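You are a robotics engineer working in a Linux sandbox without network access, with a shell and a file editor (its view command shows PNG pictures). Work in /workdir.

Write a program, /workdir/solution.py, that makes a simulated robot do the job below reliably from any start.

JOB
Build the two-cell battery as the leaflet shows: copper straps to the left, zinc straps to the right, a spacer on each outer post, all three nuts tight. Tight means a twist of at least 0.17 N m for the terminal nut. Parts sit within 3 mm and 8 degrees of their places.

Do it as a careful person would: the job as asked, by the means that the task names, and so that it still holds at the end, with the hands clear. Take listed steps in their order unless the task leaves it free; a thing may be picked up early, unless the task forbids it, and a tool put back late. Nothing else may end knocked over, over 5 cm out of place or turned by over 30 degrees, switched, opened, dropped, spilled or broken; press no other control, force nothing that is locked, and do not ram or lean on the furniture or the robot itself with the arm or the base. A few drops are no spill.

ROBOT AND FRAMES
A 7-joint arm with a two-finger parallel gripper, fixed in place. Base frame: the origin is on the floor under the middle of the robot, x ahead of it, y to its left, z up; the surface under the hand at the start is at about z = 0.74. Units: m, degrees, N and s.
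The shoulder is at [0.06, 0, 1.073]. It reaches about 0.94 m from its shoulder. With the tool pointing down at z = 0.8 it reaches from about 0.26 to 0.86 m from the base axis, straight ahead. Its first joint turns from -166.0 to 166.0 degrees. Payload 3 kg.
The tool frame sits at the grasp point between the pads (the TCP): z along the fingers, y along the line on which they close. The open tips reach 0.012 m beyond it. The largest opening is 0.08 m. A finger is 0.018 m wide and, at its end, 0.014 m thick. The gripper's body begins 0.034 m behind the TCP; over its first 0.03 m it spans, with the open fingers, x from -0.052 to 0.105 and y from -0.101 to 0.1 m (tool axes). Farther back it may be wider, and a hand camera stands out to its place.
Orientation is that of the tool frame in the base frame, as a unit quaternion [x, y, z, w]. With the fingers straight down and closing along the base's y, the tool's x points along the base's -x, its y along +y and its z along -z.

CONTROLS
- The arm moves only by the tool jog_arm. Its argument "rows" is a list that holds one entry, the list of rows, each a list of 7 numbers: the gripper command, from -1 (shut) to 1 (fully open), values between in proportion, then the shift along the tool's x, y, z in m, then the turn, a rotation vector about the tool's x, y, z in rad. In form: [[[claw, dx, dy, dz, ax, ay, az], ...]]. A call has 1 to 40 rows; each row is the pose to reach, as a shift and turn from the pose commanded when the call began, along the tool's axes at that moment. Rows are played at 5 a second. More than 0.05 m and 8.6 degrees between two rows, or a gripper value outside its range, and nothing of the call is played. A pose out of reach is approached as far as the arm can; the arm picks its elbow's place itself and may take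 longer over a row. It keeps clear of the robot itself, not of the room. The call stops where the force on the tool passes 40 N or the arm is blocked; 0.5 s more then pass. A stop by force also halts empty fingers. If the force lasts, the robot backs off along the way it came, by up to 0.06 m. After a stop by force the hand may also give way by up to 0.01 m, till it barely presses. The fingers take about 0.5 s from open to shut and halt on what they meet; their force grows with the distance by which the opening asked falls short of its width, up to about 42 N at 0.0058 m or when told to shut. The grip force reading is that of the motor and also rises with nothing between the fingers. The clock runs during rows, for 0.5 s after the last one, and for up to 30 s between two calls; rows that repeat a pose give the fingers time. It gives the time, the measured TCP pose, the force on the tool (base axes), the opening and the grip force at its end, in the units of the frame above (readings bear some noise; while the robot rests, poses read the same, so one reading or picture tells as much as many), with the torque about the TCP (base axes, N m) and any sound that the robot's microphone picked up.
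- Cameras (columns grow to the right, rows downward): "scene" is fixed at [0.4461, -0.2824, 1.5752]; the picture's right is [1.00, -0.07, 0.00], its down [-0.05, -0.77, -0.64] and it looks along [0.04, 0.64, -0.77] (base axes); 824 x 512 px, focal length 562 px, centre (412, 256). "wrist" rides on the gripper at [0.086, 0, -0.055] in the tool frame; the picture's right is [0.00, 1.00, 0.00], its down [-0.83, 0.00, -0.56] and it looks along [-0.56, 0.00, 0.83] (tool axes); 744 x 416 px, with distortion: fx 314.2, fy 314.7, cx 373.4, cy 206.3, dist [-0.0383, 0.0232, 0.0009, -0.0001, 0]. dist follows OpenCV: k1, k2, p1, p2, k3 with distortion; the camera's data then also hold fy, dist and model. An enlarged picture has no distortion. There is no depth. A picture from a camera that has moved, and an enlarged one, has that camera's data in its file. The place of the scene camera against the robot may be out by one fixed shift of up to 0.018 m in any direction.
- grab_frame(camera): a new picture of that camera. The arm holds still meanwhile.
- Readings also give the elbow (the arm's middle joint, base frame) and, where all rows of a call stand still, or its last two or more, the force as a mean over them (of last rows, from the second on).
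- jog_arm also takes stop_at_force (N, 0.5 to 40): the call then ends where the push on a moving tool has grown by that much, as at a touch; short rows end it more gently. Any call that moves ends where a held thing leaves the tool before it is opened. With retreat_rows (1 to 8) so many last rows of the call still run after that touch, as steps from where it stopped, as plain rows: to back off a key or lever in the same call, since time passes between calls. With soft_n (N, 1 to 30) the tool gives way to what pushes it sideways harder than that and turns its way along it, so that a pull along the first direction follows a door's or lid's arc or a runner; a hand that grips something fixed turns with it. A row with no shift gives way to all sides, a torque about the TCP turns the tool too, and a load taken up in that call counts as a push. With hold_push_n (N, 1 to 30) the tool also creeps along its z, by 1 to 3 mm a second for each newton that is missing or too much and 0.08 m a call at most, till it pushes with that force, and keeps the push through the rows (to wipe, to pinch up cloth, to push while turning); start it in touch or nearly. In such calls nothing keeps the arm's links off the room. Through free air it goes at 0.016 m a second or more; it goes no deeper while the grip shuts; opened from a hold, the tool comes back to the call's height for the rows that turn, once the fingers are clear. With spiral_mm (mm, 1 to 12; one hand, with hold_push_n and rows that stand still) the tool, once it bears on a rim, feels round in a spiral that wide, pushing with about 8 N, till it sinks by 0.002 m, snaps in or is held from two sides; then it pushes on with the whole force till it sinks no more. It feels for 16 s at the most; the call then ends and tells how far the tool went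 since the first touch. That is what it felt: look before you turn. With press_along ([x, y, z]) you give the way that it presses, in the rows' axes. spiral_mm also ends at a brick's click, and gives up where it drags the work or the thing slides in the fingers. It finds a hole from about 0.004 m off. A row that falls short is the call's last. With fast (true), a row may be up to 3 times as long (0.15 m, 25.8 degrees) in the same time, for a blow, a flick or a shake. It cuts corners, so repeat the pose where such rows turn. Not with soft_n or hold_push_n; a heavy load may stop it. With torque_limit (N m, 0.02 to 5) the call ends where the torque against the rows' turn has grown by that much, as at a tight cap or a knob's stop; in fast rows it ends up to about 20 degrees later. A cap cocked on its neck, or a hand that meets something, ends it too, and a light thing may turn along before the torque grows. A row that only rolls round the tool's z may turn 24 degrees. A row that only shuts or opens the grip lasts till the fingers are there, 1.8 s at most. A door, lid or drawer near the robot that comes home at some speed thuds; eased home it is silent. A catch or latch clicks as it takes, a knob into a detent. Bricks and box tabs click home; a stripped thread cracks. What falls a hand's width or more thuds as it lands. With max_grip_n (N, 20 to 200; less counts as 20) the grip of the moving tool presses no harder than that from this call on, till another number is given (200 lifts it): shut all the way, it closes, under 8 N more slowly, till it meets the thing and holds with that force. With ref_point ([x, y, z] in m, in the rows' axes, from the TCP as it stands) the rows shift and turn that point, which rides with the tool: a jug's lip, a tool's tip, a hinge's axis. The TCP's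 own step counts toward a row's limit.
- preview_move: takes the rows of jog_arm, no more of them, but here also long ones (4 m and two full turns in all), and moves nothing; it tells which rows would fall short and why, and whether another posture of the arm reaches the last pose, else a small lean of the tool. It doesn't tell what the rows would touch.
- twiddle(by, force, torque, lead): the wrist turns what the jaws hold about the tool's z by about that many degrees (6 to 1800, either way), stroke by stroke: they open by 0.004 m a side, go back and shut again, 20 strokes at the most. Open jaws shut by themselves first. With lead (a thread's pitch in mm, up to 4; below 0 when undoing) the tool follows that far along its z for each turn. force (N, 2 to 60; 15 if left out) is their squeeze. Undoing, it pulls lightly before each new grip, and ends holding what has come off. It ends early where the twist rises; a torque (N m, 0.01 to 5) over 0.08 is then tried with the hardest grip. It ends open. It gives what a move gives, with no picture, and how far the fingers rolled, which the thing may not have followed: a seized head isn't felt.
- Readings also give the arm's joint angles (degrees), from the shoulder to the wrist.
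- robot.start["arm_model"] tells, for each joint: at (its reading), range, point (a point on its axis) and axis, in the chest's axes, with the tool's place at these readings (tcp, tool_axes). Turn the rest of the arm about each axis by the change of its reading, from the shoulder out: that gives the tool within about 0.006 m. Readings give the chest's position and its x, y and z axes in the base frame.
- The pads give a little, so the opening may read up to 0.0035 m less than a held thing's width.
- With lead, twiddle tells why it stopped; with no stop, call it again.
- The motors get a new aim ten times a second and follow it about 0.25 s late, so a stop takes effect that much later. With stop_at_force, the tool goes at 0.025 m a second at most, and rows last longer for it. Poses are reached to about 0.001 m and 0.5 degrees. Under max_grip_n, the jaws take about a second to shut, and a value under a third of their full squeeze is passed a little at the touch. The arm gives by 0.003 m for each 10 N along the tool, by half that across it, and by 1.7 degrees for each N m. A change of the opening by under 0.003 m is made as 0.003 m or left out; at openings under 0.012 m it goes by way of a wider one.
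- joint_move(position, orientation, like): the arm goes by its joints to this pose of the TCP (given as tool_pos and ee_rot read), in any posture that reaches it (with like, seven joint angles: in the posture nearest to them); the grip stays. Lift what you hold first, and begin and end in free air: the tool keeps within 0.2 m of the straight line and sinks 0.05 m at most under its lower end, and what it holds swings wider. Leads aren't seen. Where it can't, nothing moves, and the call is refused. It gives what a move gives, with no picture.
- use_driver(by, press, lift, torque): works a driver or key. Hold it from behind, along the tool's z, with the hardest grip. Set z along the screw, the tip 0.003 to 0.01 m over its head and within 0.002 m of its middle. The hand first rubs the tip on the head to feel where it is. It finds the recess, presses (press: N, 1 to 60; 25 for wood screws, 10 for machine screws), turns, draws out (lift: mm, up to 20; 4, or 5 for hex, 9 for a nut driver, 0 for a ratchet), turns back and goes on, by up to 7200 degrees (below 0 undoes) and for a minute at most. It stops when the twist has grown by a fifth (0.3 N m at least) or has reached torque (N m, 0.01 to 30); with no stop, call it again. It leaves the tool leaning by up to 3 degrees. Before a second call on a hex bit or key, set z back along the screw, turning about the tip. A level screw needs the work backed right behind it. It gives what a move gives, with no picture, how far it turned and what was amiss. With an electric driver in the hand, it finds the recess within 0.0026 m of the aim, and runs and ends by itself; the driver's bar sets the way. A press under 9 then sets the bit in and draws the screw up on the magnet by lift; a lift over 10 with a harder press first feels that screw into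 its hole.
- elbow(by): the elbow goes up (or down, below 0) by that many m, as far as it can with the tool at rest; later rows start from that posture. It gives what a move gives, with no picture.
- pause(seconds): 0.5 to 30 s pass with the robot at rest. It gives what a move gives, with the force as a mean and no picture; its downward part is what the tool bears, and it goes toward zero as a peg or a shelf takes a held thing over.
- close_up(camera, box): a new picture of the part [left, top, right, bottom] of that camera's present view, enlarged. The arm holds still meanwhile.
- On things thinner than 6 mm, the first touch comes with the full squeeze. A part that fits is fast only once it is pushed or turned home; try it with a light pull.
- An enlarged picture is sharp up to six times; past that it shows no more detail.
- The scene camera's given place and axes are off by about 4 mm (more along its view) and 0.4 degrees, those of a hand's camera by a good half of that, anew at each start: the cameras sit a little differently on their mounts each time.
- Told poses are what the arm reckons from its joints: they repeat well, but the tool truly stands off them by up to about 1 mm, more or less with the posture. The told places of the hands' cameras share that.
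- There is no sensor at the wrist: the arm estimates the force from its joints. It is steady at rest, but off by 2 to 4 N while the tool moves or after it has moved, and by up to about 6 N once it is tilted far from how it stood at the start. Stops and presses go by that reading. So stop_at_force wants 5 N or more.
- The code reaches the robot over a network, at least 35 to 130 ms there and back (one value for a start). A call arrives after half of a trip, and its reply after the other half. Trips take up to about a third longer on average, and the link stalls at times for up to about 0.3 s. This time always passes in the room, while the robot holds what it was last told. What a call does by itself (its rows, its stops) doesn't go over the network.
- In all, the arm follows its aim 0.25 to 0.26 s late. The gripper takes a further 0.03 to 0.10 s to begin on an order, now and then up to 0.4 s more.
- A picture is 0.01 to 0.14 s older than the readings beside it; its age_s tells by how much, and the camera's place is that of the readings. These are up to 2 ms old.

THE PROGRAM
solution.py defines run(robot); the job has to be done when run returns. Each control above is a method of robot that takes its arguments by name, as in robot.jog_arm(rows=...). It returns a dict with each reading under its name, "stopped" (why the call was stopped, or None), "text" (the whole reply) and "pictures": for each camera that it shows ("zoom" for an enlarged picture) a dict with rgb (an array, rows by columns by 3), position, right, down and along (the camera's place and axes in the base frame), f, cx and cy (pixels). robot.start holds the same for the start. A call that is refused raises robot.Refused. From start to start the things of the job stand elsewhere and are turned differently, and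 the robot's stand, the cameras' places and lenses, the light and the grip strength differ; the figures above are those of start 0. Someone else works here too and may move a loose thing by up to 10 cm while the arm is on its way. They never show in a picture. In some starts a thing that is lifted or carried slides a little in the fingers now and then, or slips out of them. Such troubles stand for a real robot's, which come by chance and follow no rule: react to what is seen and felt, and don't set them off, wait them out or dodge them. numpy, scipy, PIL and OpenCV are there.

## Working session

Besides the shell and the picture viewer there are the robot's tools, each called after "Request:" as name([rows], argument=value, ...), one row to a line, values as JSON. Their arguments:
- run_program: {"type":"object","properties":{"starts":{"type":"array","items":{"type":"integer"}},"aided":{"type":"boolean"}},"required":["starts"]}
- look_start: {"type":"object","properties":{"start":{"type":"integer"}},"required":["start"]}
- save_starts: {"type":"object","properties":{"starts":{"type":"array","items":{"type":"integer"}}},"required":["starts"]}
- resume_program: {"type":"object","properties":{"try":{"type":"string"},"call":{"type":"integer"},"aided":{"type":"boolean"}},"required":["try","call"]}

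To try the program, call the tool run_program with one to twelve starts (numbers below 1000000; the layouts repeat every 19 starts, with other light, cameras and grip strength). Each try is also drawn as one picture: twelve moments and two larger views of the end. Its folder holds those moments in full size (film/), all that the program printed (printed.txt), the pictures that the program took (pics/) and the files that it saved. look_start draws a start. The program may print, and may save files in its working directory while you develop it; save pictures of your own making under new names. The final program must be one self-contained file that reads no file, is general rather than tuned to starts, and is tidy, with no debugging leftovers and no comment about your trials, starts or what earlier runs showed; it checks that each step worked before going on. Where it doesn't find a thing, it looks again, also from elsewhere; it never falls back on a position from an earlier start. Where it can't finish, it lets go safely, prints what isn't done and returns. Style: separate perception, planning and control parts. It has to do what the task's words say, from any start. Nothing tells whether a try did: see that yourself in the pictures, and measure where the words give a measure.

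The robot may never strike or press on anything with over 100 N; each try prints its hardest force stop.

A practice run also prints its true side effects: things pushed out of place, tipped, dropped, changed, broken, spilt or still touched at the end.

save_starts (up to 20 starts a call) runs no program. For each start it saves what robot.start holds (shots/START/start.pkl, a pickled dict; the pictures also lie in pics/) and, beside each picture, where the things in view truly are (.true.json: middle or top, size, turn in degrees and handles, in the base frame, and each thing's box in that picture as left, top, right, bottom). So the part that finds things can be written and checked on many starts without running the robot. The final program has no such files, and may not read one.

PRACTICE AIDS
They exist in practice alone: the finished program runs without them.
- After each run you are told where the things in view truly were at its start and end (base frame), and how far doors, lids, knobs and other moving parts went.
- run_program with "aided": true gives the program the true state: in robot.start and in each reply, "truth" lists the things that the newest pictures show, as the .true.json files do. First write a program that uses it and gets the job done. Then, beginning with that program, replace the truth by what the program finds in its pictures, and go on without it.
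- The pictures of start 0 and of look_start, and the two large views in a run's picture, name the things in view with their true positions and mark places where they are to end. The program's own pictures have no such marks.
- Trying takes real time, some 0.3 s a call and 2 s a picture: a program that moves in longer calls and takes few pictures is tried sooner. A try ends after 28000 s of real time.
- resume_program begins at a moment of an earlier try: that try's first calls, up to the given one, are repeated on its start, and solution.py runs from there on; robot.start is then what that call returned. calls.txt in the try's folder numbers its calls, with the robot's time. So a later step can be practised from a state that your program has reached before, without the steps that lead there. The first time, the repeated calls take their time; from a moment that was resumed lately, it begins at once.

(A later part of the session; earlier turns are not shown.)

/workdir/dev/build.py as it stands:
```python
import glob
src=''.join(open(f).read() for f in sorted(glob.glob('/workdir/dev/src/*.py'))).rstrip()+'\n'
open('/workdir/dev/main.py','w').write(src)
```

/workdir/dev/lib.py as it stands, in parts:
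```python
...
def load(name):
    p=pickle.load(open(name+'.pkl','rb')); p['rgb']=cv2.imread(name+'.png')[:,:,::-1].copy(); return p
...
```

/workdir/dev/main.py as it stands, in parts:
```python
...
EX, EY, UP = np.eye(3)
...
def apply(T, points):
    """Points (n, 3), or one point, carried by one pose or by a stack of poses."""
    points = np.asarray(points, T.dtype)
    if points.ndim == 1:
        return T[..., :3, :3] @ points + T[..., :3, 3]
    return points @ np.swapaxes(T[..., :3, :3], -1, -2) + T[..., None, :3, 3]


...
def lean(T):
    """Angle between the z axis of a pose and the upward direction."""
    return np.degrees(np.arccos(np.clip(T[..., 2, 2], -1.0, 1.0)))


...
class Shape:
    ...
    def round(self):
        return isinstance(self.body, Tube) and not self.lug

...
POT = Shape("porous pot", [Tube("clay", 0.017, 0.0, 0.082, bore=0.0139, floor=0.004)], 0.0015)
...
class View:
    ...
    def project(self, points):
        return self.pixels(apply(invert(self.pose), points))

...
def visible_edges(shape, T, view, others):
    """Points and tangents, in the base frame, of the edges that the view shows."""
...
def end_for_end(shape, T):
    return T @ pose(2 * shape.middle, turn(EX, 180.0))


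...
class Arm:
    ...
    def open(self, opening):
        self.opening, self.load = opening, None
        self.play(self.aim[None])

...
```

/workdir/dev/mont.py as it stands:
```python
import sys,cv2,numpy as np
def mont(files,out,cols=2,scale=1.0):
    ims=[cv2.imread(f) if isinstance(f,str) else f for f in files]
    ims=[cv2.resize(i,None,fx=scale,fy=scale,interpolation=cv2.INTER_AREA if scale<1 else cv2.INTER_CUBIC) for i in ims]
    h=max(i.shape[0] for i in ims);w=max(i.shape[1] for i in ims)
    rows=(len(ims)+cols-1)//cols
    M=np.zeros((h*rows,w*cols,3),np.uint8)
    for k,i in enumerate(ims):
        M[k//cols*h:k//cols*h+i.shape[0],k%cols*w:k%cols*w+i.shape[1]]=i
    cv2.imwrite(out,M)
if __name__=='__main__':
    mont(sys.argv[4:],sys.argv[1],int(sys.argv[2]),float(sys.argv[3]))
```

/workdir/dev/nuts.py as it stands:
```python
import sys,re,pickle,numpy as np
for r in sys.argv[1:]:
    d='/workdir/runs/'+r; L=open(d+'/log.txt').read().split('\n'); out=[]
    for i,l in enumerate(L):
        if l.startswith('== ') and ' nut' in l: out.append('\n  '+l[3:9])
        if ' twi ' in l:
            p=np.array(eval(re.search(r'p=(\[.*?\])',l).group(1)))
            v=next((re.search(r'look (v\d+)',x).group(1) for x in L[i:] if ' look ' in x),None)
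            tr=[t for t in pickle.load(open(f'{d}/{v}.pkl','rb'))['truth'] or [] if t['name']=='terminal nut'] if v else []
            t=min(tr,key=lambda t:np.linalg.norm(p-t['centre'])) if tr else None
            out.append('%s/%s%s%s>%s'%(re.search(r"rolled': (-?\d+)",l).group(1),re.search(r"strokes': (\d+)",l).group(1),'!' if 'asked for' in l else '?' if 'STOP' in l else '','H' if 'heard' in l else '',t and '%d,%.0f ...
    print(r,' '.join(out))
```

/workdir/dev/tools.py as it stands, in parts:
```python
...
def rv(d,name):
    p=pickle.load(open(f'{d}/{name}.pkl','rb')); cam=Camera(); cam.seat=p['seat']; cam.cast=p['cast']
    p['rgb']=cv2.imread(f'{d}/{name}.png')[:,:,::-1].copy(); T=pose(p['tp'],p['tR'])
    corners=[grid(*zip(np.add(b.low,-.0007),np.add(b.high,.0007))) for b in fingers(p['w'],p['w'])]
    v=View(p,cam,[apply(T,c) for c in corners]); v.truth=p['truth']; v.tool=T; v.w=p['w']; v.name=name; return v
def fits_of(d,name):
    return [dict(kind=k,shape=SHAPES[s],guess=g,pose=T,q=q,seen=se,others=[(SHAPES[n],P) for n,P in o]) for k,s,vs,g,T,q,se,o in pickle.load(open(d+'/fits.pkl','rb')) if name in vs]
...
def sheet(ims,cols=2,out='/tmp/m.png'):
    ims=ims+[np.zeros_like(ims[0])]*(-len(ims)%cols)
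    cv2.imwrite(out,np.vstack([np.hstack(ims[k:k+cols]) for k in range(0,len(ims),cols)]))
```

```bash
cd /workdir; awk '/== right porous pot/{f=1} f' runs/026_start132/log.txt | cut -c1-260 | grep -v "^  search\|^  locate \(copper\|zinc\|nut\|jar\|spacer\|rod\|parts\)" | head -90; python dev/nuts.py 026_start106; grep -h "max_grip_n': 32" runs/026_start106/log.txt | grep -o "g=[0-9]*" | sort | uniq -c | tr '\n' ' '
```

```text
== right porous pot STAGE porous pot 0>0 cost 14.0 depth 0.0151 off 0.0073 tilt 42/42 roll 10/41 r 0.90 at [0.914 0.311 0.741]  [real 443 cpu 47 s 376 MB]
#107 jog n=26  t=264 p=[0.8763, 0.2887, 0.8603] F=[1.8, -0.3, 0.7] M=0.11 g=0 w=0.0800 j=[11, 63, 12, 68, 2, 9, -19]  
#108 look v027 f=585
  locate porous pot q0.72 s1.00 moved [-0.5 -1.3 -0.0] rot [-0.   0.2 -0. ] lean 0.0 TRUTH d=[1.7 -0.7 0.5] tilt 0
  locate porous pot q0.87 s0.85 moved [-0.2 -0.1 0.7] rot [0.8 1.4 0. ] lean 178.4 TRUTH d=[1.5 -0.9 1.2] tilt 0
#109 jog n=3  t=266 p=[0.8756, 0.2876, 0.8601] F=[0.3, -1.3, 1.4] M=0.19 g=0 w=0.0550 j=[11, 63, 12, 68, 2, 8, -19]  
#110 jog n=14 {'stop_at_force': 8.0} t=269 p=[0.9074, 0.3055, 0.8193] F=[0.9, -0.8, 0.2] M=-0.13 g=0 w=0.0437 j=[15, 82, 11, 38, 1, 19, -18]  
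#111 jog n=1 {'max_grip_n': 22.0} t=271 p=[0.9074, 0.3055, 0.8192] F=[0.9, -0.8, 0.3] M=-0.13 g=20 w=0.0334 j=[15, 82, 11, 38, 1, 19, -18]  
#112 jog n=32  t=278 p=[0.3, 0.4812, 0.9599] F=[0.4, -0.1, -0.5] M=0.06 g=20 w=0.0334 j=[-27, 33, 85, 147, 11, 4, -67]  
#113 look v028 f=418
  locate_held porous pot q0.84 s0.66 moved [0.6 -0.6 0.5] rot [ 1.  -1.1 -0.6] lean 1.7 TRUTH d=[1.6 -0.3 0.4] tilt 0
#114 jog n=5  t=280 p=[0.3002, 0.4849, 0.9593] F=[0.6, -0.9, -0.1] M=-0.22 g=20 w=0.0334 j=[-25, 31, 84, 146, 11, 4, -66]  
#115 jog n=2  t=281 p=[0.2993, 0.4844, 0.9588] F=[0.7, -0.8, 0.0] M=-0.10 g=20 w=0.0334 j=[-25, 31, 84, 146, 11, 4, -66]  
#116 jog n=30 {'stop_at_force': 8.0} t=287 p=[0.2998, 0.4844, 0.8247] F=[1.1, 1.4, 0.8] M=-0.01 g=20 w=0.0334 j=[-2, 47, 57, 142, 6, -11, -73]  
#117 jog n=16 {'stop_at_force': 8.0} t=290 p=[0.3002, 0.4842, 0.8196] F=[0.8, 0.2, 2.4] M=-0.10 g=20 w=0.0334 j=[-2, 47, 57, 142, 6, -11, -74] STOP stopped in row 11: the force on the tool changed by as much as was asked; the commanded pose now lies on the row
#118 jog n=1  t=291 p=[0.3001, 0.4842, 0.8196] F=[0.6, 0.2, 2.1] M=-0.09 g=0 w=0.0443 j=[-2, 47, 57, 142, 6, -11, -74]  
#119 jog n=10 {'stop_at_force': 8.0} t=293 p=[0.3047, 0.4654, 0.8421] F=[-0.4, 0.6, -0.1] M=-0.07 g=0 w=0.0443 j=[-9, 44, 61, 146, 5, -9, -73]  
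#120 jog n=4  t=295 p=[0.3093, 0.45, 0.8611] F=[-0.1, -0.1, -0.6] M=-0.14 g=0 w=0.0800 j=[-15, 42, 66, 148, 4, -6, -72]  
#121 look v029 f=585
  locate porous pot q0.71 s1.00 moved [0.8 -1.4 0.6] rot [-0. -0.  0.] lean 0.1 TRUTH d=[1.4 -0.3 0.6] tilt 0
  locate porous pot q0.89 s0.85 moved [0.0 -0.0 0.6] rot [0.7 1.4 0. ] lean 178.4 TRUTH d=[1.5 -0.3 1.2] tilt 0
== right porous pot STAGE porous pot 178>90 cost 25.0 depth 0.0905 off 0.0016 tilt 51/38 roll 157/-32 r 0.54 at [0.3   0.488 0.823]  [real 495 cpu 49 s 376 MB]
#122 jog n=34  t=304 p=[0.333, 0.516, 0.854] F=[-5.7, -1.2, -1.3] M=0.43 g=0 w=0.0800 j=[25, 71, 56, 66, -25, 110, -142]  
#123 look v030 f=539
  locate porous pot q0.81 s0.32 moved [-0.9 0.2 -1.7] rot [ 0.5 -2.2  0. ] lean 178.6 TRUTH d=[0.5 -0.1 -0.6] tilt 0
  locate porous pot q0.80 s0.32 moved [-0.4 -0.0 0.1] rot [-1.1 -0.8  0. ] lean 0.0 TRUTH d=[0.2 -0.1 -0.4] tilt 0
#124 jog n=3  t=305 p=[0.3342, 0.5187, 0.8514] F=[-5.2, -1.4, -1.8] M=0.38 g=0 w=0.0550 j=[28, 74, 54, 60, -25, 114, -143]  
#125 jog n=15 {'stop_at_force': 8.0} t=309 p=[0.3002, 0.4897, 0.8181] F=[-5.1, -1.5, -1.7] M=0.36 g=0 w=0.0449 j=[21, 71, 55, 78, -24, 104, -140]  
#126 jog n=1 {'max_grip_n': 22.0} t=310 p=[0.3003, 0.4898, 0.8178] F=[-5.5, -1.6, -1.0] M=0.33 g=19 w=0.0334 j=[21, 71, 55, 77, -24, 104, -140]  
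#127 jog n=29  t=317 p=[0.3187, 0.5011, 0.927] F=[-3.8, -2.1, -1.2] M=0.06 g=20 w=0.0334 j=[28, 44, 38, 85, -4, 97, -38]  
#128 jog n=12  t=320 p=[0.3308, 0.5085, 0.898] F=[-3.7, -1.8, -2.8] M=0.04 g=20 w=0.0334 j=[38, 40, 23, 89, 4, 87, 29]  
#129 look v031 f=362
  locate_held porous pot q0.89 s0.64 moved [2.4 1.0 -0.4] rot [-0.1  1.4 -0.5] lean 88.6 TRUTH d=[1.9 0.6 0.2] tilt 92
#130 jog n=2  t=321 p=[0.3294, 0.5079, 0.9002] F=[-4.4, -1.8, -2.7] M=0.10 g=20 w=0.0334 j=[38, 38, 23, 91, 4, 85, 30]  
#131 jog n=2  t=322 p=[0.3292, 0.5074, 0.8992] F=[-4.5, -1.5, -2.7] M=0.11 g=20 w=0.0334 j=[38, 38, 23, 91, 4, 85, 30]  
#132 jog n=30 {'stop_at_force': 8.0} t=328 p=[0.3288, 0.5075, 0.7657] F=[-3.1, -1.0, -1.7] M=0.32 g=21 w=0.0334 j=[41, 52, 20, 90, 1, 74, 28]  
#133 jog n=16 {'stop_at_force': 8.0} t=332 p=[0.329, 0.508, 0.7595] F=[-3.4, -0.8, -0.8] M=0.27 g=20 w=0.0334 j=[41, 53, 20, 89, 1, 74, 28] STOP stopped in row 13: the force on the tool changed by as much as was asked; the commanded pose now lies on the row's 
#134 jog n=1  t=332 p=[0.3288, 0.5072, 0.7597] F=[-3.3, -0.7, -0.8] M=0.34 g=0 w=0.0443 j=[41, 52, 20, 89, 1, 73, 28]  
#135 jog n=10 {'stop_at_force': 8.0} t=335 p=[0.3447, 0.5162, 0.7838] F=[-3.6, -1.1, -1.6] M=0.13 g=0 w=0.0443 j=[41, 52, 20, 85, 1, 78, 28]  
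#136 jog n=4  t=336 p=[0.3572, 0.524, 0.8034] F=[-3.1, -1.6, 0.0] M=0.02 g=0 w=0.0800 j=[41, 52, 20, 81, 1, 81, 28]  
#137 look v032 f=536
  locate porous pot q0.94 s0.82 moved [-1.8 3.9 0.1] rot [ 0.4 -1.   0. ] lean 91.1 TRUTH d=[1.8 1.1 0.1] tilt 90
  locate porous pot q0.94 s0.82 moved [0.0 0.0 0.0] rot [ 0.  0. -0.] lean 88.9 TRUTH d=[1.8 1.1 0.1] tilt 90
== right porous pot STAGE porous pot 91>0 cost 11.9 depth 0.0152 off 0.0014 tilt 46/45 roll 143/41 r 0.52 at [0.332 0.514 0.758]  [real 552 cpu 52 s 376 MB]
#138 jog n=27  t=345 p=[0.2803, 0.4832, 0.905] F=[0.9, -0.5, 0.3] M=0.00 g=0 w=0.0800 j=[30, 12, 35, 137, -32, 27, -46]  
#139 jog n=20  t=349 p=[0.23, 0.4554, 0.7958] F=[0.4, -1.6, 0.5] M=0.15 g=0 w=0.0800 j=[44, 25, 30, 141, -119, 44, -30]  
#140 look v033 f=557
  locate porous pot q0.73 s1.00 moved [-0.8 -1.2 0.1] rot [-0.8  1.3 -0. ] lean 89.5 TRUTH d=[0.9 -0.1 0.2] tilt 90
  locate porous pot q0.86 s0.85 moved [0.1 0.1 -0.3] rot [0.2 0.3 0. ] lean 90.1 TRUTH d=[1.1 -0.0 -0.1] tilt 90
#141 jog n=3  t=351 p=[0.2293, 0.4549, 0.7983] F=[1.3, -1.0, 0.3] M=0.04 g=0 w=0.0550 j=[43, 24, 30, 141, -119, 43, -30]  
#142 jog n=15 {'stop_at_force': 8.0} t=354 p=[0.2632, 0.4746, 0.7587] F=[0.1, -2.1, 0.6] M=0.12 g=0 w=0.0437 j=[43, 34, 27, 134, -124, 44, -30]  
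#143 jog n=1 {'max_grip_n': 22.0} t=356 p=[0.2637, 0.4745, 0.7587] F=[0.3, -2.5, 0.1] M=0.04 g=21 w=0.0330 j=[43, 34, 27, 134, -124, 44, -31]  
#144 jog n=30  t=362 p=[0.2945, 0.4873, 0.9609] F=[0.1, -0.3, -0.6] M=-0.19 g=21 w=0.0330 j=[-25, 38, 75, 143, -52, 2, -25]  
#145 jog n=3  t=363 p=[0.2987, 0.4893, 0.9588] F=[-0.8, 1.0, 0.3] M=-0.04 g=22 w=0.0330 j=[-26, 47, 76, 143, -47, 5, -23]  
#146 look v034 f=384
  locate_held porous pot q0.86 s0.65 moved [0.8 0.3 0.4] rot [ 0.6 -0.2  0.3] lean 0.8 TRUTH d=[1.3 1.0 0.3] tilt 179
#147 jog n=2  t=364 p=[0.2986, 0.4884, 0.9587] F=[-1.2, 1.3, 0.0] M=-0.13 g=21 w=0.0330 j=[-26, 46, 76, 143, -47, 4, -22]  
#148 jog n=30 {'stop_at_force': 8.0} t=371 p=[0.2984, 0.4881, 0.8246] F=[-0.5, -0.5, 0.4] M=-0.03 g=20 w=0.0330 j=[0, 49, 45, 138, -48, -15, -27]  
#149 jog n=16 {'stop_at_force': 8.0} t=374 p=[0.2986, 0.4878, 0.8185] F=[-0.1, 0.0, 1.1] M=0.08 g=21 w=0.0330 j=[1, 50, 44, 138, -48, -16, -28] STOP stopped in row 13: the force on the tool changed by as much as was asked; the commanded pose now lies on the ro
#150 jog n=1  t=375 p=[0.2987, 0.4878, 0.8185] F=[0.3, 0.2, 0.8] M=0.04 g=0 w=0.0439 j=[0, 50, 45, 138, -48, -15, -28]  
#151 jog n=10 {'stop_at_force': 8.0} t=378 p=[0.304, 0.4674, 0.8389] F=[-1.2, 0.5, 0.4] M=-0.11 g=0 w=0.0439 j=[-8, 49, 50, 141, -51, -12, -27]  
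#152 jog n=4  t=379 p=[0.3089, 0.45, 0.8571] F=[-0.2, 0.4, 0.7] M=-0.25 g=0 w=0.0798 j=[-16, 49, 55, 144, -53, -9, -28]  
#153 look v035 f=560
  locate porous pot q0.73 s1.00 moved [-0.1 -0.5 0.5] rot [-0.7  1.2  0. ] lean 1.4 TRUTH d=[1.5 0.6 0.5] tilt 180
  locate porous pot q0.86 s0.85 moved [-0.1 0.2 -0.1] rot [ 0.2  0.3 -0. ] lean 179.0 TRUTH d=[1.5 0.8 0.5] tilt 180
== right porous pot direct cost 2.2 depth 0.0080 off 0.0000 tilt 1/0 roll 51/101 r 0.54 at [0.298 0.491 0.741]  [real 614 cpu 58 s 376 MB]
#154 jog n=21  t=390 p=[0.2981, 0.4872, 0.8821] F=[-1.0, -0.4, -0.2] M=-0.17 g=0 w=0.0798 j=[0, 34, 64, 127, -45, 44, -21]  
#155 look v036 f=786
  locate porous pot q0.62 s1.00 moved [-0.8 1.0 -1.1] rot [ 0.6 -1.1  0. ] lean 0.1 TRUTH d=[0.7 1.6 -0.5] tilt 180
  locate porous pot q0.83 s0.85 moved [0.0 -0.1 0.1] rot [-0.1 -0.1  0. ] lean 179.7 TRUTH d=[0.7 1.5 -0.4] tilt 180
== right porous pot STAGE porous pot 180>90 cost 25.0 depth 0.0905 off 0.0016 tilt 52/38 roll 41/-32 r 0.54 at [0.298 0.49  0.822]  [real 624 cpu 60 s 376 MB]
#156 jog n=22  t=396 p=[0.3098, 0.4466, 0.8514] F=[0.5, 0.2, -1.2] M=0.01 g=0 w=0.0798 j=[-18, 55, 53, 144, -53, -14, -34]  
#157 look v037 f=542
  locate porous pot q0.87 s0.82 moved [0.7 -1.0 1.0] rot [ 0.2  0.1 -0. ] lean 179.9 TRUTH d=[1.4 0.5 0.6] tilt 180
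  locate porous pot q0.87 s0.82 moved [-0.0 0.0 -0.0] rot [ 0.  -0.1  0. ] lean 0.1 TRUTH d=[1.4 0.6 0.5] tilt 180
#158 jog n=3  t=398 p=[0.31, 0.4462, 0.8527] F=[0.7, -0.2, -1.5] M=-0.10 g=0 w=0.0607 j=[-18, 55, 54, 144, -53, -14, -34]  
#159 jog n=14 {'stop_at_force': 8.0} t=401 p=[0.2988, 0.488, 0.819] F=[0.7, -0.3, 0.2] M=-0.09 g=0 w=0.0458 j=[-4, 57, 46, 138, -48, -20, -35]  
#160 jog n=1 {'max_grip_n': 22.0} t=403 p=[0.2988, 0.4879, 0.819] F=[0.8, -0.5, 0.3] M=-0.11 g=20 w=0.0330 j=[-4, 56, 46, 138, -48, -20, -35]  
#161 jog n=30  t=409 p=[0.3304, 0.5086, 0.8984] F=[-3.6, -0.5, -0.7] M=0.31 g=20 w=0.0330 j=[18, 50, 50, 89, -14, 88, 42]  
#162 look v038 f=362
  locate_held porous pot q0.87 s0.65 moved [0.2 0.6 -0.8] rot [-0.2  0.1  0.2] lean 90.2 TRUTH d=[1.2 0.5 -0.0] tilt 90
#163 jog n=2  t=410 p=[0.3309, 0.5084, 0.8993] F=[-3.3, -0.5, -0.2] M=0.36 g=20 w=0.0330 j=[18, 50, 50, 89, -14, 88, 41]  
#164 jog n=30 {'stop_at_force': 8.0} t=417 p=[0.3305, 0.5087, 0.7655] F=[-3.5, -0.5, -0.9] M=0.09 g=19 w=0.0330 j=[22, 63, 44, 87, -21, 79, 40]  
#165 jog n=16 {'stop_at_force': 8.0} t=420 p=[0.3307, 0.5086, 0.759] F=[-3.7, -0.1, -0.3] M=0.14 g=19 w=0.0330 j=[23, 63, 43, 86, -21, 78, 40] STOP stopped in row 13: the force on the tool changed by as much as was asked; the commanded pose now lies on the row
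#166 jog n=1  t=421 p=[0.3307, 0.5086, 0.759] F=[-3.5, -0.2, -1.0] M=0.14 g=0 w=0.0439 j=[23, 63, 43, 86, -21, 78, 40]  
#167 jog n=10 {'stop_at_force': 8.0} t=424 p=[0.3473, 0.5171, 0.7827] F=[-3.2, -1.2, -2.6] M=0.10 g=0 w=0.0439 j=[24, 63, 44, 82, -20, 82, 39]  
#168 jog n=4  t=425 p=[0.361, 0.5252, 0.8021] F=[-3.3, -1.4, -1.8] M=0.19 g=0 w=0.0798 j=[24, 63, 44, 78, -19, 86, 38]  
#169 look v039 f=540
  locate porous pot q0.92 s0.82 moved [0.3 0.1 -0.2] rot [-0.1 -0.4 -0. ] lean 90.4 TRUTH d=[0.9 0.2 -0.2] tilt 90
  locate porous pot q0.92 s0.82 moved [-0.0 0.0 -0.0] rot [ 0. -0. -0.] lean 89.6 TRUTH d=[0.9 0.2 -0.2] tilt 90
026_start106 
  left n 1150/7>853,-35 1036/8!>850,13 720/6>850,-2 625/6!>850,-7 
  middle 1150/7>853,52 1036/8!>850,110 291/4!>850,96 
  right  1150/7>853,53 1039/8!>850,109 366/4!>850,94
      2 g=23      46 g=24 
```

```bash
cd /workdir; python dev/mont.py /tmp/m.png 2 1.0 runs/026_start132/v027.png runs/026_start132/v029.png runs/026_start132/v035.png runs/026_start132/v036.png runs/026_start132/v033.png runs/026_start132/v039.png; grep -n "^== \|^!!" runs/026_start132/log.txt | cut -c1-170 | tail -24
```

```text
129:== left porous pot direct cost 2.2 depth 0.0080 off 0.0000 tilt 0/0 roll 47/93 r 0.58 at [0.624 0.132 0.74 ]  [real 389 cpu 45 s 376 MB]
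152:== right porous pot STAGE porous pot 0>0 cost 14.0 depth 0.0151 off 0.0073 tilt 42/42 roll 10/41 r 0.90 at [0.914 0.311 0.741]  [real 443 cpu 47 s 376 MB]
173:== right porous pot STAGE porous pot 178>90 cost 25.0 depth 0.0905 off 0.0016 tilt 51/38 roll 157/-32 r 0.54 at [0.3   0.488 0.823]  [real 495 cpu 49 s 376 MB]
195:== right porous pot STAGE porous pot 91>0 cost 11.9 depth 0.0152 off 0.0014 tilt 46/45 roll 143/41 r 0.52 at [0.332 0.514 0.758]  [real 552 cpu 52 s 376 MB]
217:== right porous pot direct cost 2.2 depth 0.0080 off 0.0000 tilt 1/0 roll 51/101 r 0.54 at [0.298 0.491 0.741]  [real 614 cpu 58 s 376 MB]
222:== right porous pot STAGE porous pot 180>90 cost 25.0 depth 0.0905 off 0.0016 tilt 52/38 roll 41/-32 r 0.54 at [0.298 0.49  0.822]  [real 624 cpu 60 s 376 MB]
242:== right porous pot STAGE porous pot 90>0 cost 11.8 depth 0.0152 off 0.0014 tilt 45/45 roll 144/41 r 0.51 at [0.334 0.511 0.757]  [real 672 cpu 62 s 376 MB]
266:== right porous pot STAGE porous pot 178>90 cost 25.0 depth 0.0905 off 0.0016 tilt 51/38 roll 159/-32 r 0.55 at [0.3   0.488 0.823]  [real 728 cpu 63 s 376 MB]
288:== right porous pot STAGE porous pot 91>0 cost 11.9 depth 0.0152 off 0.0014 tilt 46/45 roll 143/41 r 0.52 at [0.333 0.513 0.758]  [real 780 cpu 66 s 376 MB]
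312:== right porous pot direct cost 2.2 depth 0.0080 off 0.0000 tilt 1/0 roll 48/101 r 0.54 at [0.299 0.49  0.741]  [real 845 cpu 71 s 376 MB]
317:== right porous pot STAGE porous pot 180>90 cost 25.0 depth 0.0905 off 0.0016 tilt 52/38 roll 54/-32 r 0.54 at [0.298 0.49  0.821]  [real 855 cpu 73 s 376 MB]
337:== right porous pot STAGE porous pot 90>0 cost 11.8 depth 0.0152 off 0.0014 tilt 45/45 roll 144/41 r 0.51 at [0.336 0.509 0.757]  [real 903 cpu 75 s 376 MB]
359:== right porous pot direct cost 2.2 depth 0.0080 off 0.0000 tilt 0/0 roll 47/101 r 0.54 at [0.299 0.49  0.741]  [real 965 cpu 79 s 376 MB]
361:!! right porous pot: the arm did not get there: the pose was not reached
366:== right porous pot direct cost 2.2 depth 0.0080 off 0.0000 tilt 0/0 roll 17/101 r 0.54 at [0.299 0.49  0.741]  [real 977 cpu 82 s 376 MB]
368:!! right porous pot: the arm did not get there: the pose was not reached
373:== right porous pot direct cost 2.2 depth 0.0080 off 0.0000 tilt 0/0 roll 77/101 r 0.54 at [0.299 0.49  0.741]  [real 988 cpu 87 s 376 MB]
375:!! right porous pot: the arm did not get there: the pose was not reached
380:== right porous pot direct cost 2.2 depth 0.0080 off 0.0000 tilt 0/0 roll -13/101 r 0.54 at [0.299 0.49  0.741]  [real 999 cpu 91 s 376 MB]
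382:!! right porous pot: the arm did not get there: the pose was not reached
387:== right porous pot direct cost 2.2 depth 0.0080 off 0.0000 tilt 0/0 roll 107/101 r 0.54 at [0.299 0.49  0.741]  [real 1013 cpu 96 s 376 MB]
389:!! right porous pot: the arm did not get there: the pose was not reached
394:!! Stopped: the right porous pot did not work out
398:!! Not done: right porous pot, left spacer, right spacer, left zinc rod, right zinc rod, left nut, middle nut, right nut
```

View /tmp/m.png

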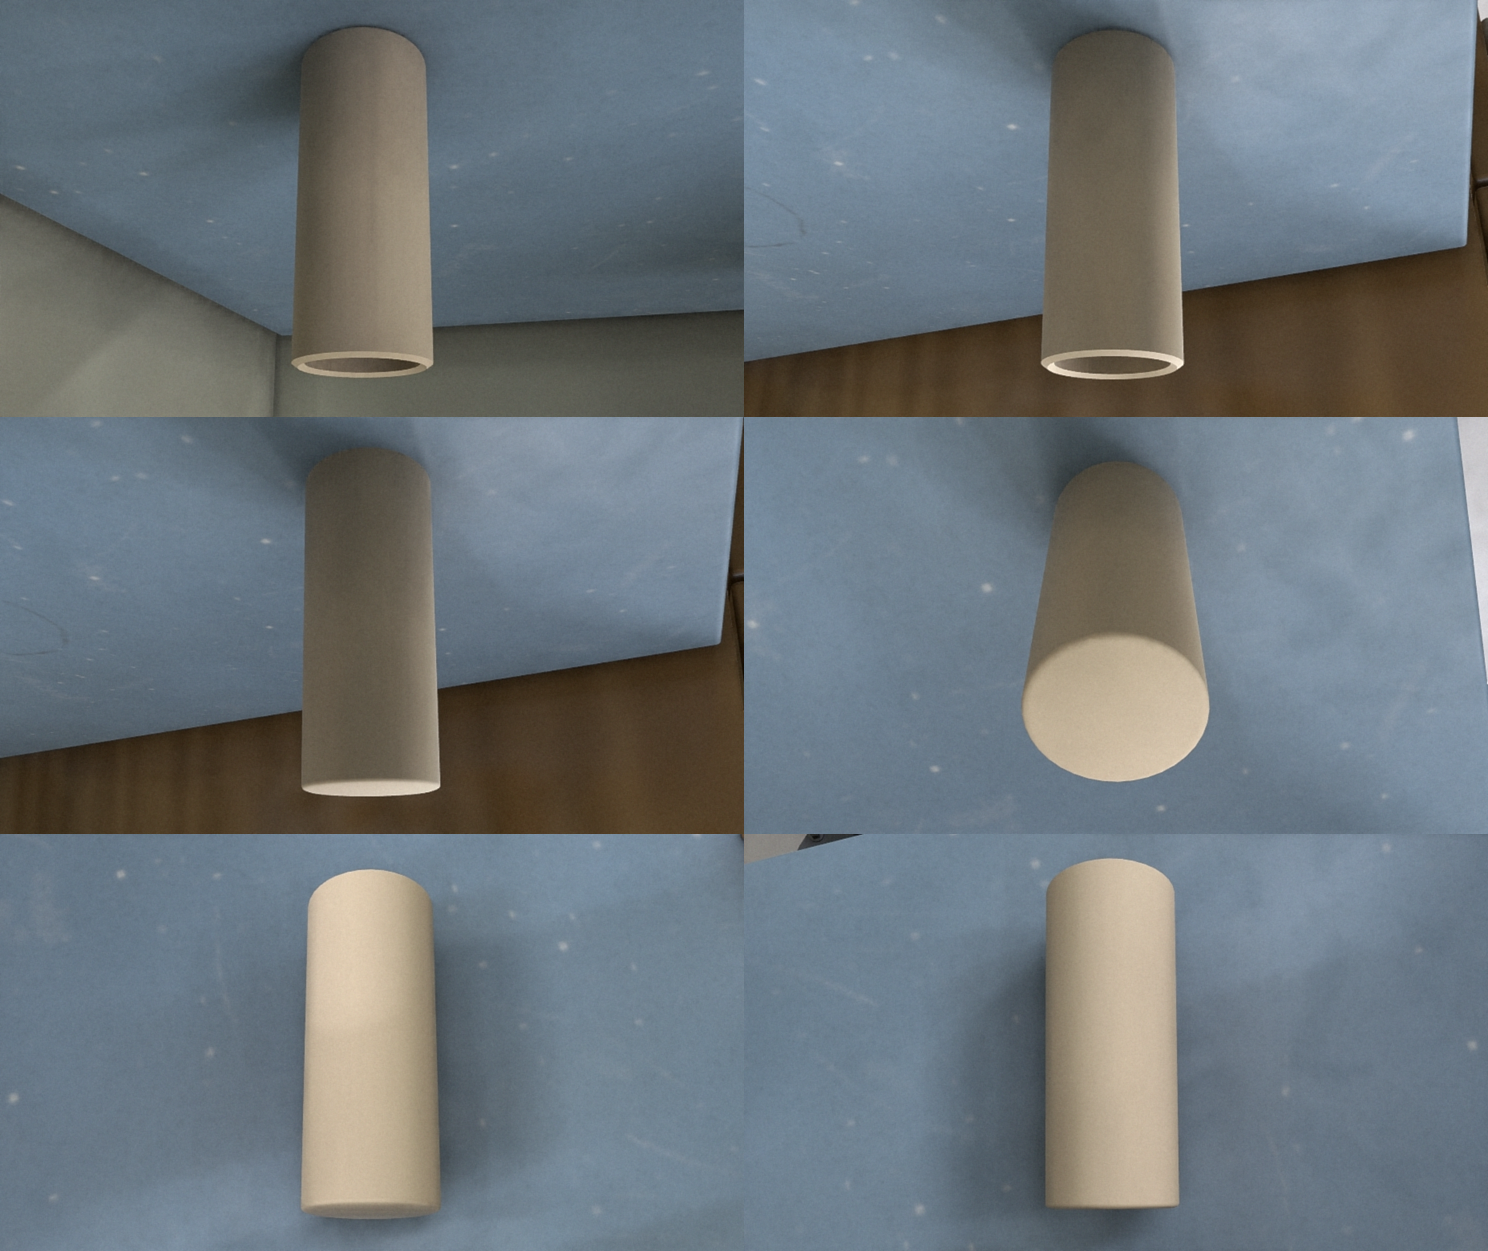

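```bash
cd /workdir; sed -n 337,400p runs/026_start132/log.txt | cut -c1-330 | grep -v "^  "; cat dev/show.py
```

```text
== right porous pot STAGE porous pot 90>0 cost 11.8 depth 0.0152 off 0.0014 tilt 45/45 roll 144/41 r 0.51 at [0.336 0.509 0.757]  [real 903 cpu 75 s 376 MB]
#238 jog n=27  t=609 p=[0.2851, 0.4808, 0.9061] F=[-0.4, 0.5, 0.3] M=-0.15 g=0 w=0.0800 j=[-8, 33, 74, 133, -61, 43, -30]  
#239 jog n=20  t=613 p=[0.2348, 0.451, 0.797] F=[1.2, -1.5, 0.0] M=-0.17 g=0 w=0.0800 j=[15, 37, 56, 144, -123, 58, -39]  
#240 look v053 f=557
#241 jog n=3  t=615 p=[0.234, 0.4501, 0.7962] F=[1.0, -0.6, 0.5] M=-0.04 g=0 w=0.0601 j=[14, 37, 56, 144, -124, 57, -39]  
#242 jog n=14 {'stop_at_force': 8.0} t=618 p=[0.2676, 0.4685, 0.7579] F=[0.3, -1.2, 0.5] M=-0.07 g=0 w=0.0449 j=[17, 45, 49, 137, -130, 58, -40]  
#243 jog n=1 {'max_grip_n': 22.0} t=620 p=[0.2679, 0.4684, 0.758] F=[0.0, -1.0, 0.1] M=-0.07 g=21 w=0.0325 j=[18, 45, 49, 137, -130, 58, -40]  
#244 jog n=30  t=626 p=[0.2959, 0.4874, 0.9611] F=[0.2, 0.5, -0.7] M=-0.09 g=20 w=0.0325 j=[-27, 48, 77, 140, -72, 10, -11]  
#245 jog n=3  t=627 p=[0.2989, 0.489, 0.9585] F=[-0.1, -0.4, 0.2] M=-0.25 g=20 w=0.0325 j=[-28, 54, 77, 140, -66, 11, -9]  
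#246 look v054 f=385
#247 jog n=2  t=628 p=[0.2987, 0.489, 0.9582] F=[0.3, -0.7, 0.0] M=-0.25 g=20 w=0.0325 j=[-28, 55, 77, 140, -66, 11, -10]  
#248 jog n=30 {'stop_at_force': 8.0} t=635 p=[0.2984, 0.489, 0.8245] F=[1.1, -0.6, 0.5] M=0.05 g=21 w=0.0325 j=[-7, 58, 50, 126, -104, -4, 21]  
#249 jog n=16 {'stop_at_force': 8.0} t=638 p=[0.2984, 0.4888, 0.8195] F=[1.5, -0.9, 2.3] M=-0.07 g=20 w=0.0325 j=[-8, 60, 50, 126, -106, -3, 21] STOP stopped in row 12: the force on the tool changed by as much as was asked; the commanded pose now lies on the row's line, as far along as the tool got {'stopped in row 12': "the for
#250 jog n=1  t=639 p=[0.2985, 0.4888, 0.8195] F=[1.3, -0.8, 1.7] M=-0.08 g=0 w=0.0437 j=[-8, 60, 50, 126, -106, -3, 21]  
#251 jog n=10 {'stop_at_force': 8.0} t=642 p=[0.3044, 0.4683, 0.8404] F=[0.7, -1.1, 0.7] M=0.07 g=0 w=0.0437 j=[-7, 51, 47, 130, -98, -10, 18]  
#252 jog n=4  t=643 p=[0.3082, 0.4515, 0.8587] F=[0.1, -1.2, -1.0] M=0.00 g=0 w=0.0796 j=[1, 41, 38, 130, -100, -20, 26]  
#253 look v055 f=560
== right porous pot direct cost 2.2 depth 0.0080 off 0.0000 tilt 0/0 roll 47/101 r 0.54 at [0.299 0.49  0.741]  [real 965 cpu 79 s 376 MB]
#254 jog n=21  t=650 p=[0.3034, 0.4702, 0.895] F=[0.6, -1.4, 0.5] M=0.03 g=0 w=0.0796 j=[39, 30, 17, 105, -163, -33, 112]  {'out of reach, approached as far as the arm can': 'row 13 (row 13: joint 5, 6 at its end (1 is at the shoulder); short by 0.005 m and 5.0 degrees)'}
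!! right porous pot: the arm did not get there: the pose was not reached
#255 jog n=1  t=650 p=[0.3029, 0.4702, 0.8948] F=[0.0, -0.8, 0.5] M=-0.01 g=0 w=0.0796 j=[40, 30, 17, 106, -164, -33, 112]  
#256 jog n=10 {'stop_at_force': 8.0} t=652 p=[0.3028, 0.4641, 0.9068] F=[-0.6, -0.1, 0.5] M=-0.31 g=0 w=0.0796 j=[38, 28, 17, 107, -163, -33, 111]  {'out of reach, approached as far as the arm can': 'row 6 (row 6: joint 5, 6 at its end (1 is at the shoulder); short by 0.005 m and 1.0 degrees)'}
#257 jog n=16  t=653 p=[0.3019, 0.463, 0.9075] F=[-0.1, 0.3, 0.1] M=-0.07 g=0 w=0.0796 j=[39, 27, 16, 108, -162, -33, 112]  {'out of reach, approached as far as the arm can': 'row 2 (row 2: joint 5, 6 at its end (1 is at the shoulder); short by 0.005 m and 5.0 degrees)'}
#258 jog n=10  t=654 p=[0.3015, 0.4618, 0.9085] F=[-0.3, 0.3, 0.0] M=-0.19 g=0 w=0.0796 j=[40, 27, 16, 108, -163, -33, 113]  {'out of reach, approached as far as the arm can': 'row 2 (row 2: joint 5, 6 at its end (1 is at the shoulder); short by 0.008 m and 4.0 degrees)'}
== right porous pot direct cost 2.2 depth 0.0080 off 0.0000 tilt 0/0 roll 17/101 r 0.54 at [0.299 0.49  0.741]  [real 977 cpu 82 s 376 MB]
#259 jog n=12  t=659 p=[0.3002, 0.4623, 0.9061] F=[-0.3, 0.1, 0.5] M=-0.13 g=0 w=0.0796 j=[42, 27, 14, 108, -164, -33, 116]  {'out of reach, approached as far as the arm can': 'row 2 (row 2: joint 5, 6 at its end (1 is at the shoulder); short by 0.004 m and 4.0 degrees)'}
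!! right porous pot: the arm did not get there: the pose was not reached
#260 jog n=1  t=659 p=[0.3002, 0.4623, 0.9061] F=[-0.4, 0.1, 0.4] M=-0.12 g=0 w=0.0796 j=[42, 27, 14, 108, -164, -33, 116]  
#261 jog n=10 {'stop_at_force': 8.0} t=661 p=[0.2997, 0.4565, 0.9182] F=[0.1, -0.8, 1.1] M=-0.22 g=0 w=0.0796 j=[42, 24, 14, 109, -163, -33, 116]  {'out of reach, approached as far as the arm can': 'row 6 (row 6: joint 5, 6 at its end (1 is at the shoulder); short by 0.005 m and 1.0 degrees)'}
#262 jog n=15  t=662 p=[0.2983, 0.4558, 0.918] F=[0.5, -0.5, 0.4] M=0.00 g=0 w=0.0796 j=[42, 24, 14, 110, -163, -33, 116]  {'out of reach, approached as far as the arm can': 'row 2 (row 2: joint 5, 6, 7 at its end (1 is at the shoulder); short by 0.005 m and 5.0 degrees)'}
#263 jog n=10  t=663 p=[0.2976, 0.4544, 0.9175] F=[-0.1, -0.8, -0.3] M=0.01 g=0 w=0.0796 j=[44, 24, 12, 110, -164, -33, 118]  {'out of reach, approached as far as the arm can': 'row 2 (row 2: joint 5, 6, 7 at its end (1 is at the shoulder); short by 0.008 m and 5.0 degrees)'}
== right porous pot direct cost 2.2 depth 0.0080 off 0.0000 tilt 0/0 roll 77/101 r 0.54 at [0.299 0.49  0.741]  [real 988 cpu 87 s 376 MB]
#264 jog n=14  t=668 p=[0.2976, 0.4555, 0.9159] F=[-0.9, -0.4, -0.6] M=-0.10 g=0 w=0.0796 j=[45, 24, 11, 109, -165, -33, 118]  {'out of reach, approached as far as the arm can': 'row 2 (row 2: joint 5, 6, 7 at its end (1 is at the shoulder); short by 0.004 m and 4.0 degrees)'}
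!! right porous pot: the arm did not get there: the pose was not reached
#265 jog n=1  t=669 p=[0.2977, 0.4555, 0.9159] F=[-0.8, -0.5, -0.6] M=-0.10 g=0 w=0.0796 j=[45, 24, 11, 109, -165, -33, 118]  
#266 jog n=10 {'stop_at_force': 8.0} t=671 p=[0.2965, 0.4496, 0.9282] F=[0.0, -0.7, 0.3] M=0.08 g=0 w=0.0796 j=[44, 21, 12, 111, -164, -32, 116]  {'out of reach, approached as far as the arm can': 'row 6 (row 6: joint 5, 6 at its end (1 is at the shoulder); short by 0.006 m and 1.0 degrees)'}
#267 jog n=15  t=672 p=[0.2952, 0.4489, 0.9272] F=[-1.2, -1.0, 0.0] M=-0.25 g=0 w=0.0796 j=[46, 21, 10, 111, -164, -33, 119]  {'out of reach, approached as far as the arm can': 'row 2 (row 2: joint 5, 6, 7 at its end (1 is at the shoulder); short by 0.004 m and 5.0 degrees)'}
#268 jog n=10  t=673 p=[0.2945, 0.4483, 0.9277] F=[-0.9, -1.3, -0.7] M=-0.17 g=0 w=0.0796 j=[47, 21, 9, 111, -165, -33, 120]  {'out of reach, approached as far as the arm can': 'row 2 (row 2: joint 5, 6, 7 at its end (1 is at the shoulder); short by 0.007 m and 4.0 degrees)'}
== right porous pot direct cost 2.2 depth 0.0080 off 0.0000 tilt 0/0 roll -13/101 r 0.54 at [0.299 0.49  0.741]  [real 999 cpu 91 s 376 MB]
#269 jog n=16  t=678 p=[0.2935, 0.4489, 0.9249] F=[-1.0, -1.8, -0.1] M=-0.02 g=0 w=0.0796 j=[51, 21, 5, 111, -163, -33, 120]  {'out of reach, approached as far as the arm can': 'row 2 (row 2: joint 5, 6, 7 at its end (1 is at the shoulder); short by 0.004 m and 4.0 degrees)'}
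!! right porous pot: the arm did not get there: the pose was not reached
#270 jog n=1  t=679 p=[0.2936, 0.4489, 0.925] F=[-1.0, -1.9, -0.1] M=-0.01 g=0 w=0.0796 j=[51, 21, 5, 111, -163, -33, 120]  
#271 jog n=10 {'stop_at_force': 8.0} t=680 p=[0.2931, 0.4442, 0.934] F=[-0.3, -0.6, -0.5] M=0.00 g=0 w=0.0796 j=[50, 19, 5, 113, -162, -33, 119]  {'out of reach, approached as far as the arm can': 'row 5 (row 5: joint 5, 6, 7 at its end (1 is at the shoulder); short by 0.005 m and 1.0 degrees)'}
#272 jog n=15  t=681 p=[0.2922, 0.4428, 0.9328] F=[-1.1, -1.6, 0.1] M=-0.10 g=0 w=0.0796 j=[51, 19, 5, 113, -162, -32, 120]  {'out of reach, approached as far as the arm can': 'row 2 (row 2: joint 6, 7 at its end (1 is at the shoulder); short by 0.005 m and 5.0 degrees)'}
#273 jog n=10  t=682 p=[0.2919, 0.4421, 0.933] F=[-0.7, -1.5, 0.3] M=-0.05 g=0 w=0.0796 j=[53, 19, 3, 114, -162, -32, 120]  {'out of reach, approached as far as the arm can': 'row 2 (row 2: joint 6, 7 at its end (1 is at the shoulder); short by 0.006 m and 5.0 degrees)'}
== right porous pot direct cost 2.2 depth 0.0080 off 0.0000 tilt 0/0 roll 107/101 r 0.54 at [0.299 0.49  0.741]  [real 1013 cpu 96 s 376 MB]
#274 jog n=18  t=688 p=[0.2915, 0.4452, 0.9268] F=[-0.3, -1.5, 0.4] M=-0.02 g=0 w=0.0796 j=[54, 20, 3, 112, -165, -33, 117]  {'out of reach, approached as far as the arm can': 'row 3 (row 3: joint 5, 6, 7 at its end (1 is at the shoulder); short by 0.006 m and 6.0 degrees)'}
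!! right porous pot: the arm did not get there: the pose was not reached
#275 jog n=1  t=689 p=[0.2916, 0.4451, 0.9268] F=[-0.3, -1.5, 0.4] M=-0.02 g=0 w=0.0796 j=[54, 20, 3, 112, -165, -33, 118]  
#276 jog n=10 {'stop_at_force': 8.0} t=691 p=[0.2907, 0.4403, 0.9354] F=[-1.1, -1.0, 0.3] M=-0.26 g=0 w=0.0796 j=[54, 19, 3, 113, -164, -33, 117]  {'out of reach, approached as far as the arm can': 'row 5 (row 5: joint 5, 6 at its end (1 is at the shoulder); short by 0.005 m and 1.0 degrees)'}
#277 jog n=16  t=692 p=[0.2896, 0.4396, 0.9351] F=[-0.8, -1.4, 0.5] M=-0.06 g=0 w=0.0796 j=[54, 18, 2, 114, -164, -33, 118]  {'out of reach, approached as far as the arm can': 'row 2 (row 2: joint 5, 6, 7 at its end (1 is at the shoulder); short by 0.004 m and 4.0 degrees)'}
#278 jog n=9  t=693 p=[0.2891, 0.4386, 0.9348] F=[-1.5, -1.5, -0.3] M=-0.14 g=0 w=0.0796 j=[55, 18, 1, 114, -165, -32, 119]  {'out of reach, approached as far as the arm can': 'row 2 (row 2: joint 5, 6, 7 at its end (1 is at the shoulder); short by 0.007 m and 5.0 degrees)'}
!! Stopped: the right porous pot did not work out
#279 jog n=1  t=694 p=[0.2891, 0.4386, 0.9348] F=[-1.5, -1.5, -0.3] M=-0.15 g=0 w=0.0796 j=[55, 18, 1, 114, -165, -32, 119]  
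#280 jog n=10 {'stop_at_force': 8.0} t=695 p=[0.2878, 0.4346, 0.9435] F=[-0.2, -2.3, -0.4] M=-0.13 g=0 w=0.0796 j=[55, 16, 1, 115, -164, -33, 118]  {'out of reach, approached as far as the arm can': 'row 5 (row 5: joint 5, 6, 7 at its end (1 is at the shoulder); short by 0.005 m and 1.0 degrees)'}
#281 jog n=5  t=696 p=[0.2876, 0.4341, 0.9485] F=[-0.7, -2.0, 0.1] M=-0.02 g=0 w=0.0796 j=[56, 16, 0, 115, -165, -32, 119]  {'out of reach, approached as far as the arm can': 'row 2 (row 2: joint 5, 6, 7 at its end (1 is at the shoulder); short by 0.011 m and 0.0 degrees)'}
!! Not done: right porous pot, left spacer, right spacer, left zinc rod, right zinc rod, left nut, middle nut, right nut
END real 1023 cpu 96 s 376 MB
# show.py run view... : pictures with the fits drawn in
import sys; sys.path.insert(0,'/workdir/dev')
from tools import *
d='/workdir/runs/'+sys.argv[1]; ims=[]
for n in sys.argv[2:]:
    plain=n.endswith('p'); n='v%03d'%int(n.rstrip('p')); v=rv(d,n)
    ims.append(overlay(v,[] if plain else [(f['shape'],f['pose'],f['others']) for f in fits_of(d,n)]))
sheet(ims)
```

```bash
cd /workdir; python - <<'E'
import pickle,glob
for s in sorted(glob.glob('/workdir/shots/*/start.pkl'),key=lambda p:int(p.split('/')[-2])):
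    r=pickle.load(open(s,'rb')); print(s.split('/')[-2],r['tool_pos'],r['joint angles'])
E
grep -n -A12 "== left porous pot" runs/026_start132/log.txt | grep "look\|locate" | cut -c1-200; cat > /tmp/z.py <<'E'
import sys; sys.path.insert(0,'/workdir/dev')
from tools import *
d='/workdir/runs/026_start132'; ims=[]
for n in sys.argv[1:]:
    v=rv(d,'v%03d'%int(n)); f=fits_of(d,v.name)[0]; T=f['pose']
    if lean(T)>90: T=end_for_end(POT,T)
    c=v.project(apply(T,.082*UP))[0]; w=int(v.f*.022/v.project(apply(T,.082*UP))[1]); k=740/(2*w)
    A=np.array([[k,0,370-k*c[0]],[0,k,250-k*c[1]]])
    im=cv2.warpAffine(v.rgb[:,:,::-1],A,(740,500),flags=cv2.INTER_CUBIC)
    P,_,_=visible_edges(POT,T,v,())
    for u in v.project(P)[0]@A[:,:2].T+A[:,2]: cv2.circle(im,(int(round(u[0])),int(round(u[1]))),2,(0,255,0),-1)
    ims.append(im)
sheet(ims)
E
python /tmp/z.py 24 27 29 36
```

```text
0 [0.3606, 0.2808, 1.0844] [42.1, -24.4, 0.9, 141.8, 0.3, 62.6, 42.6]
1 [0.3589, 0.3266, 1.0688] [47.5, -17.8, 0.0, 138.2, 0.0, 59.6, 47.6]
2 [0.356, 0.3298, 1.0909] [47.9, -19.0, 0.2, 136.0, 0.1, 63.0, 48.0]
3 [0.3888, 0.2902, 1.0496] [41.5, -17.3, 0.0, 140.8, 0.0, 56.5, 41.4]
4 [0.2263, 0.4838, 1.0885] [69.9, -6.8, 1.1, 123.8, 0.1, 63.1, 70.8]
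5 [0.2779, 0.486, 1.1289] [65.7, -4.7, 0.1, 115.4, 0.0, 69.3, 65.9]
6 [0.4044, 0.1948, 1.091] [29.4, -27.7, 0.1, 143.5, 0.1, 64.2, 29.4]
7 [0.4334, -0.1149, 1.1417] [-16.0, -30.3, -0.9, 138.1, -0.5, 72.2, -16.7]
8 [0.3963, 0.1073, 1.1181] [15.8, -37.1, 1.6, 146.5, 1.0, 70.6, 16.7]
9 [0.4968, 0.0406, 1.1112] [4.6, -20.6, 0.6, 134.4, 0.3, 66.2, 5.1]
10 [0.1663, 0.3693, 1.0896] [72.6, -29.8, 1.1, 145.4, 0.7, 64.5, 73.3]
11 [0.3886, 0.2228, 1.1177] [33.1, -28.5, 0.9, 140.2, 0.4, 68.3, 33.5]
12 [-0.0113, 0.4423, 1.1049] [49.3, -27.0, 44.4, 132.8, 19.9, 68.4, 82.8]
13 [0.0332, 0.4656, 1.1389] [55.7, -20.1, 33.4, 126.2, 11.6, 71.1, 83.8]
14 [0.4323, 0.3241, 1.1489] [39.6, -12.0, 1.4, 120.5, 0.3, 71.5, 40.8]
15 [0.4334, 0.3286, 1.1208] [40.8, -10.6, 0.5, 123.1, 0.1, 67.4, 41.3]
16 [0.4226, 0.0533, 1.0808] [8.1, -32.9, 0.2, 149.1, 0.1, 63.8, 8.3]
17 [0.2335, 0.5078, 1.0839] [70.1, -2.4, 1.0, 119.4, 0.0, 62.9, 71.1]
18 [0.1613, 0.4228, 1.0685] [75.3, -19.3, 1.2, 139.7, 0.4, 59.6, 76.2]
19 [0.4601, 0.0883, 1.0957] [10.5, -25.3, 1.8, 140.8, 0.8, 64.5, 11.7]
20 [0.171, 0.3745, 1.0968] [72.3, -29.0, 1.0, 143.7, 0.6, 65.3, 73.0]
24 [0.4072, 0.211, 1.0693] [31.4, -24.5, -0.2, 144.2, 0.1, 60.3, 31.4]
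26 [0.5154, -0.1317, 1.0684] [6.8, -13.3, -21.9, 132.7, -5.7, 59.8, -11.7]
28 [0.4199, 0.0589, 1.1441] [6.6, -35.2, 2.2, 141.3, 1.4, 74.0, 8.1]
37 [0.2268, 0.4021, 1.043] [67.3, -17.4, 0.1, 141.8, 0.0, 55.7, 67.3]
43 [0.4794, 0.0757, 1.091] [9.2, -22.0, 1.0, 138.7, 0.4, 63.3, 9.9]
56 [0.2351, 0.469, 1.0962] [69.1, -9.1, 0.4, 125.2, 0.1, 63.9, 69.5]
131-#93 look v024 f=790
132-  locate porous pot q0.89 s1.00 moved [0.4 -1.5 -0.1] rot [ 0.3 -0.2 -0. ] lean 0.3 TRUTH d=[1.4 1.2 0.2] tilt 0
133-  locate porous pot q0.87 s0.85 moved [-0.0 -0.1 0.2] rot [ 0.1  0.1 -0. ] lean 179.5 TRUTH d=[1.4 1.2 0.5] tilt 0
138-#98 look v025 f=546
139-  locate_held porous pot q0.82 s0.82 moved [0.8 -0.4 -0.5] rot [0.2 0.2 0. ] lean 0.3 TRUTH d=[0.4 0.5 0.4] tilt 0
```

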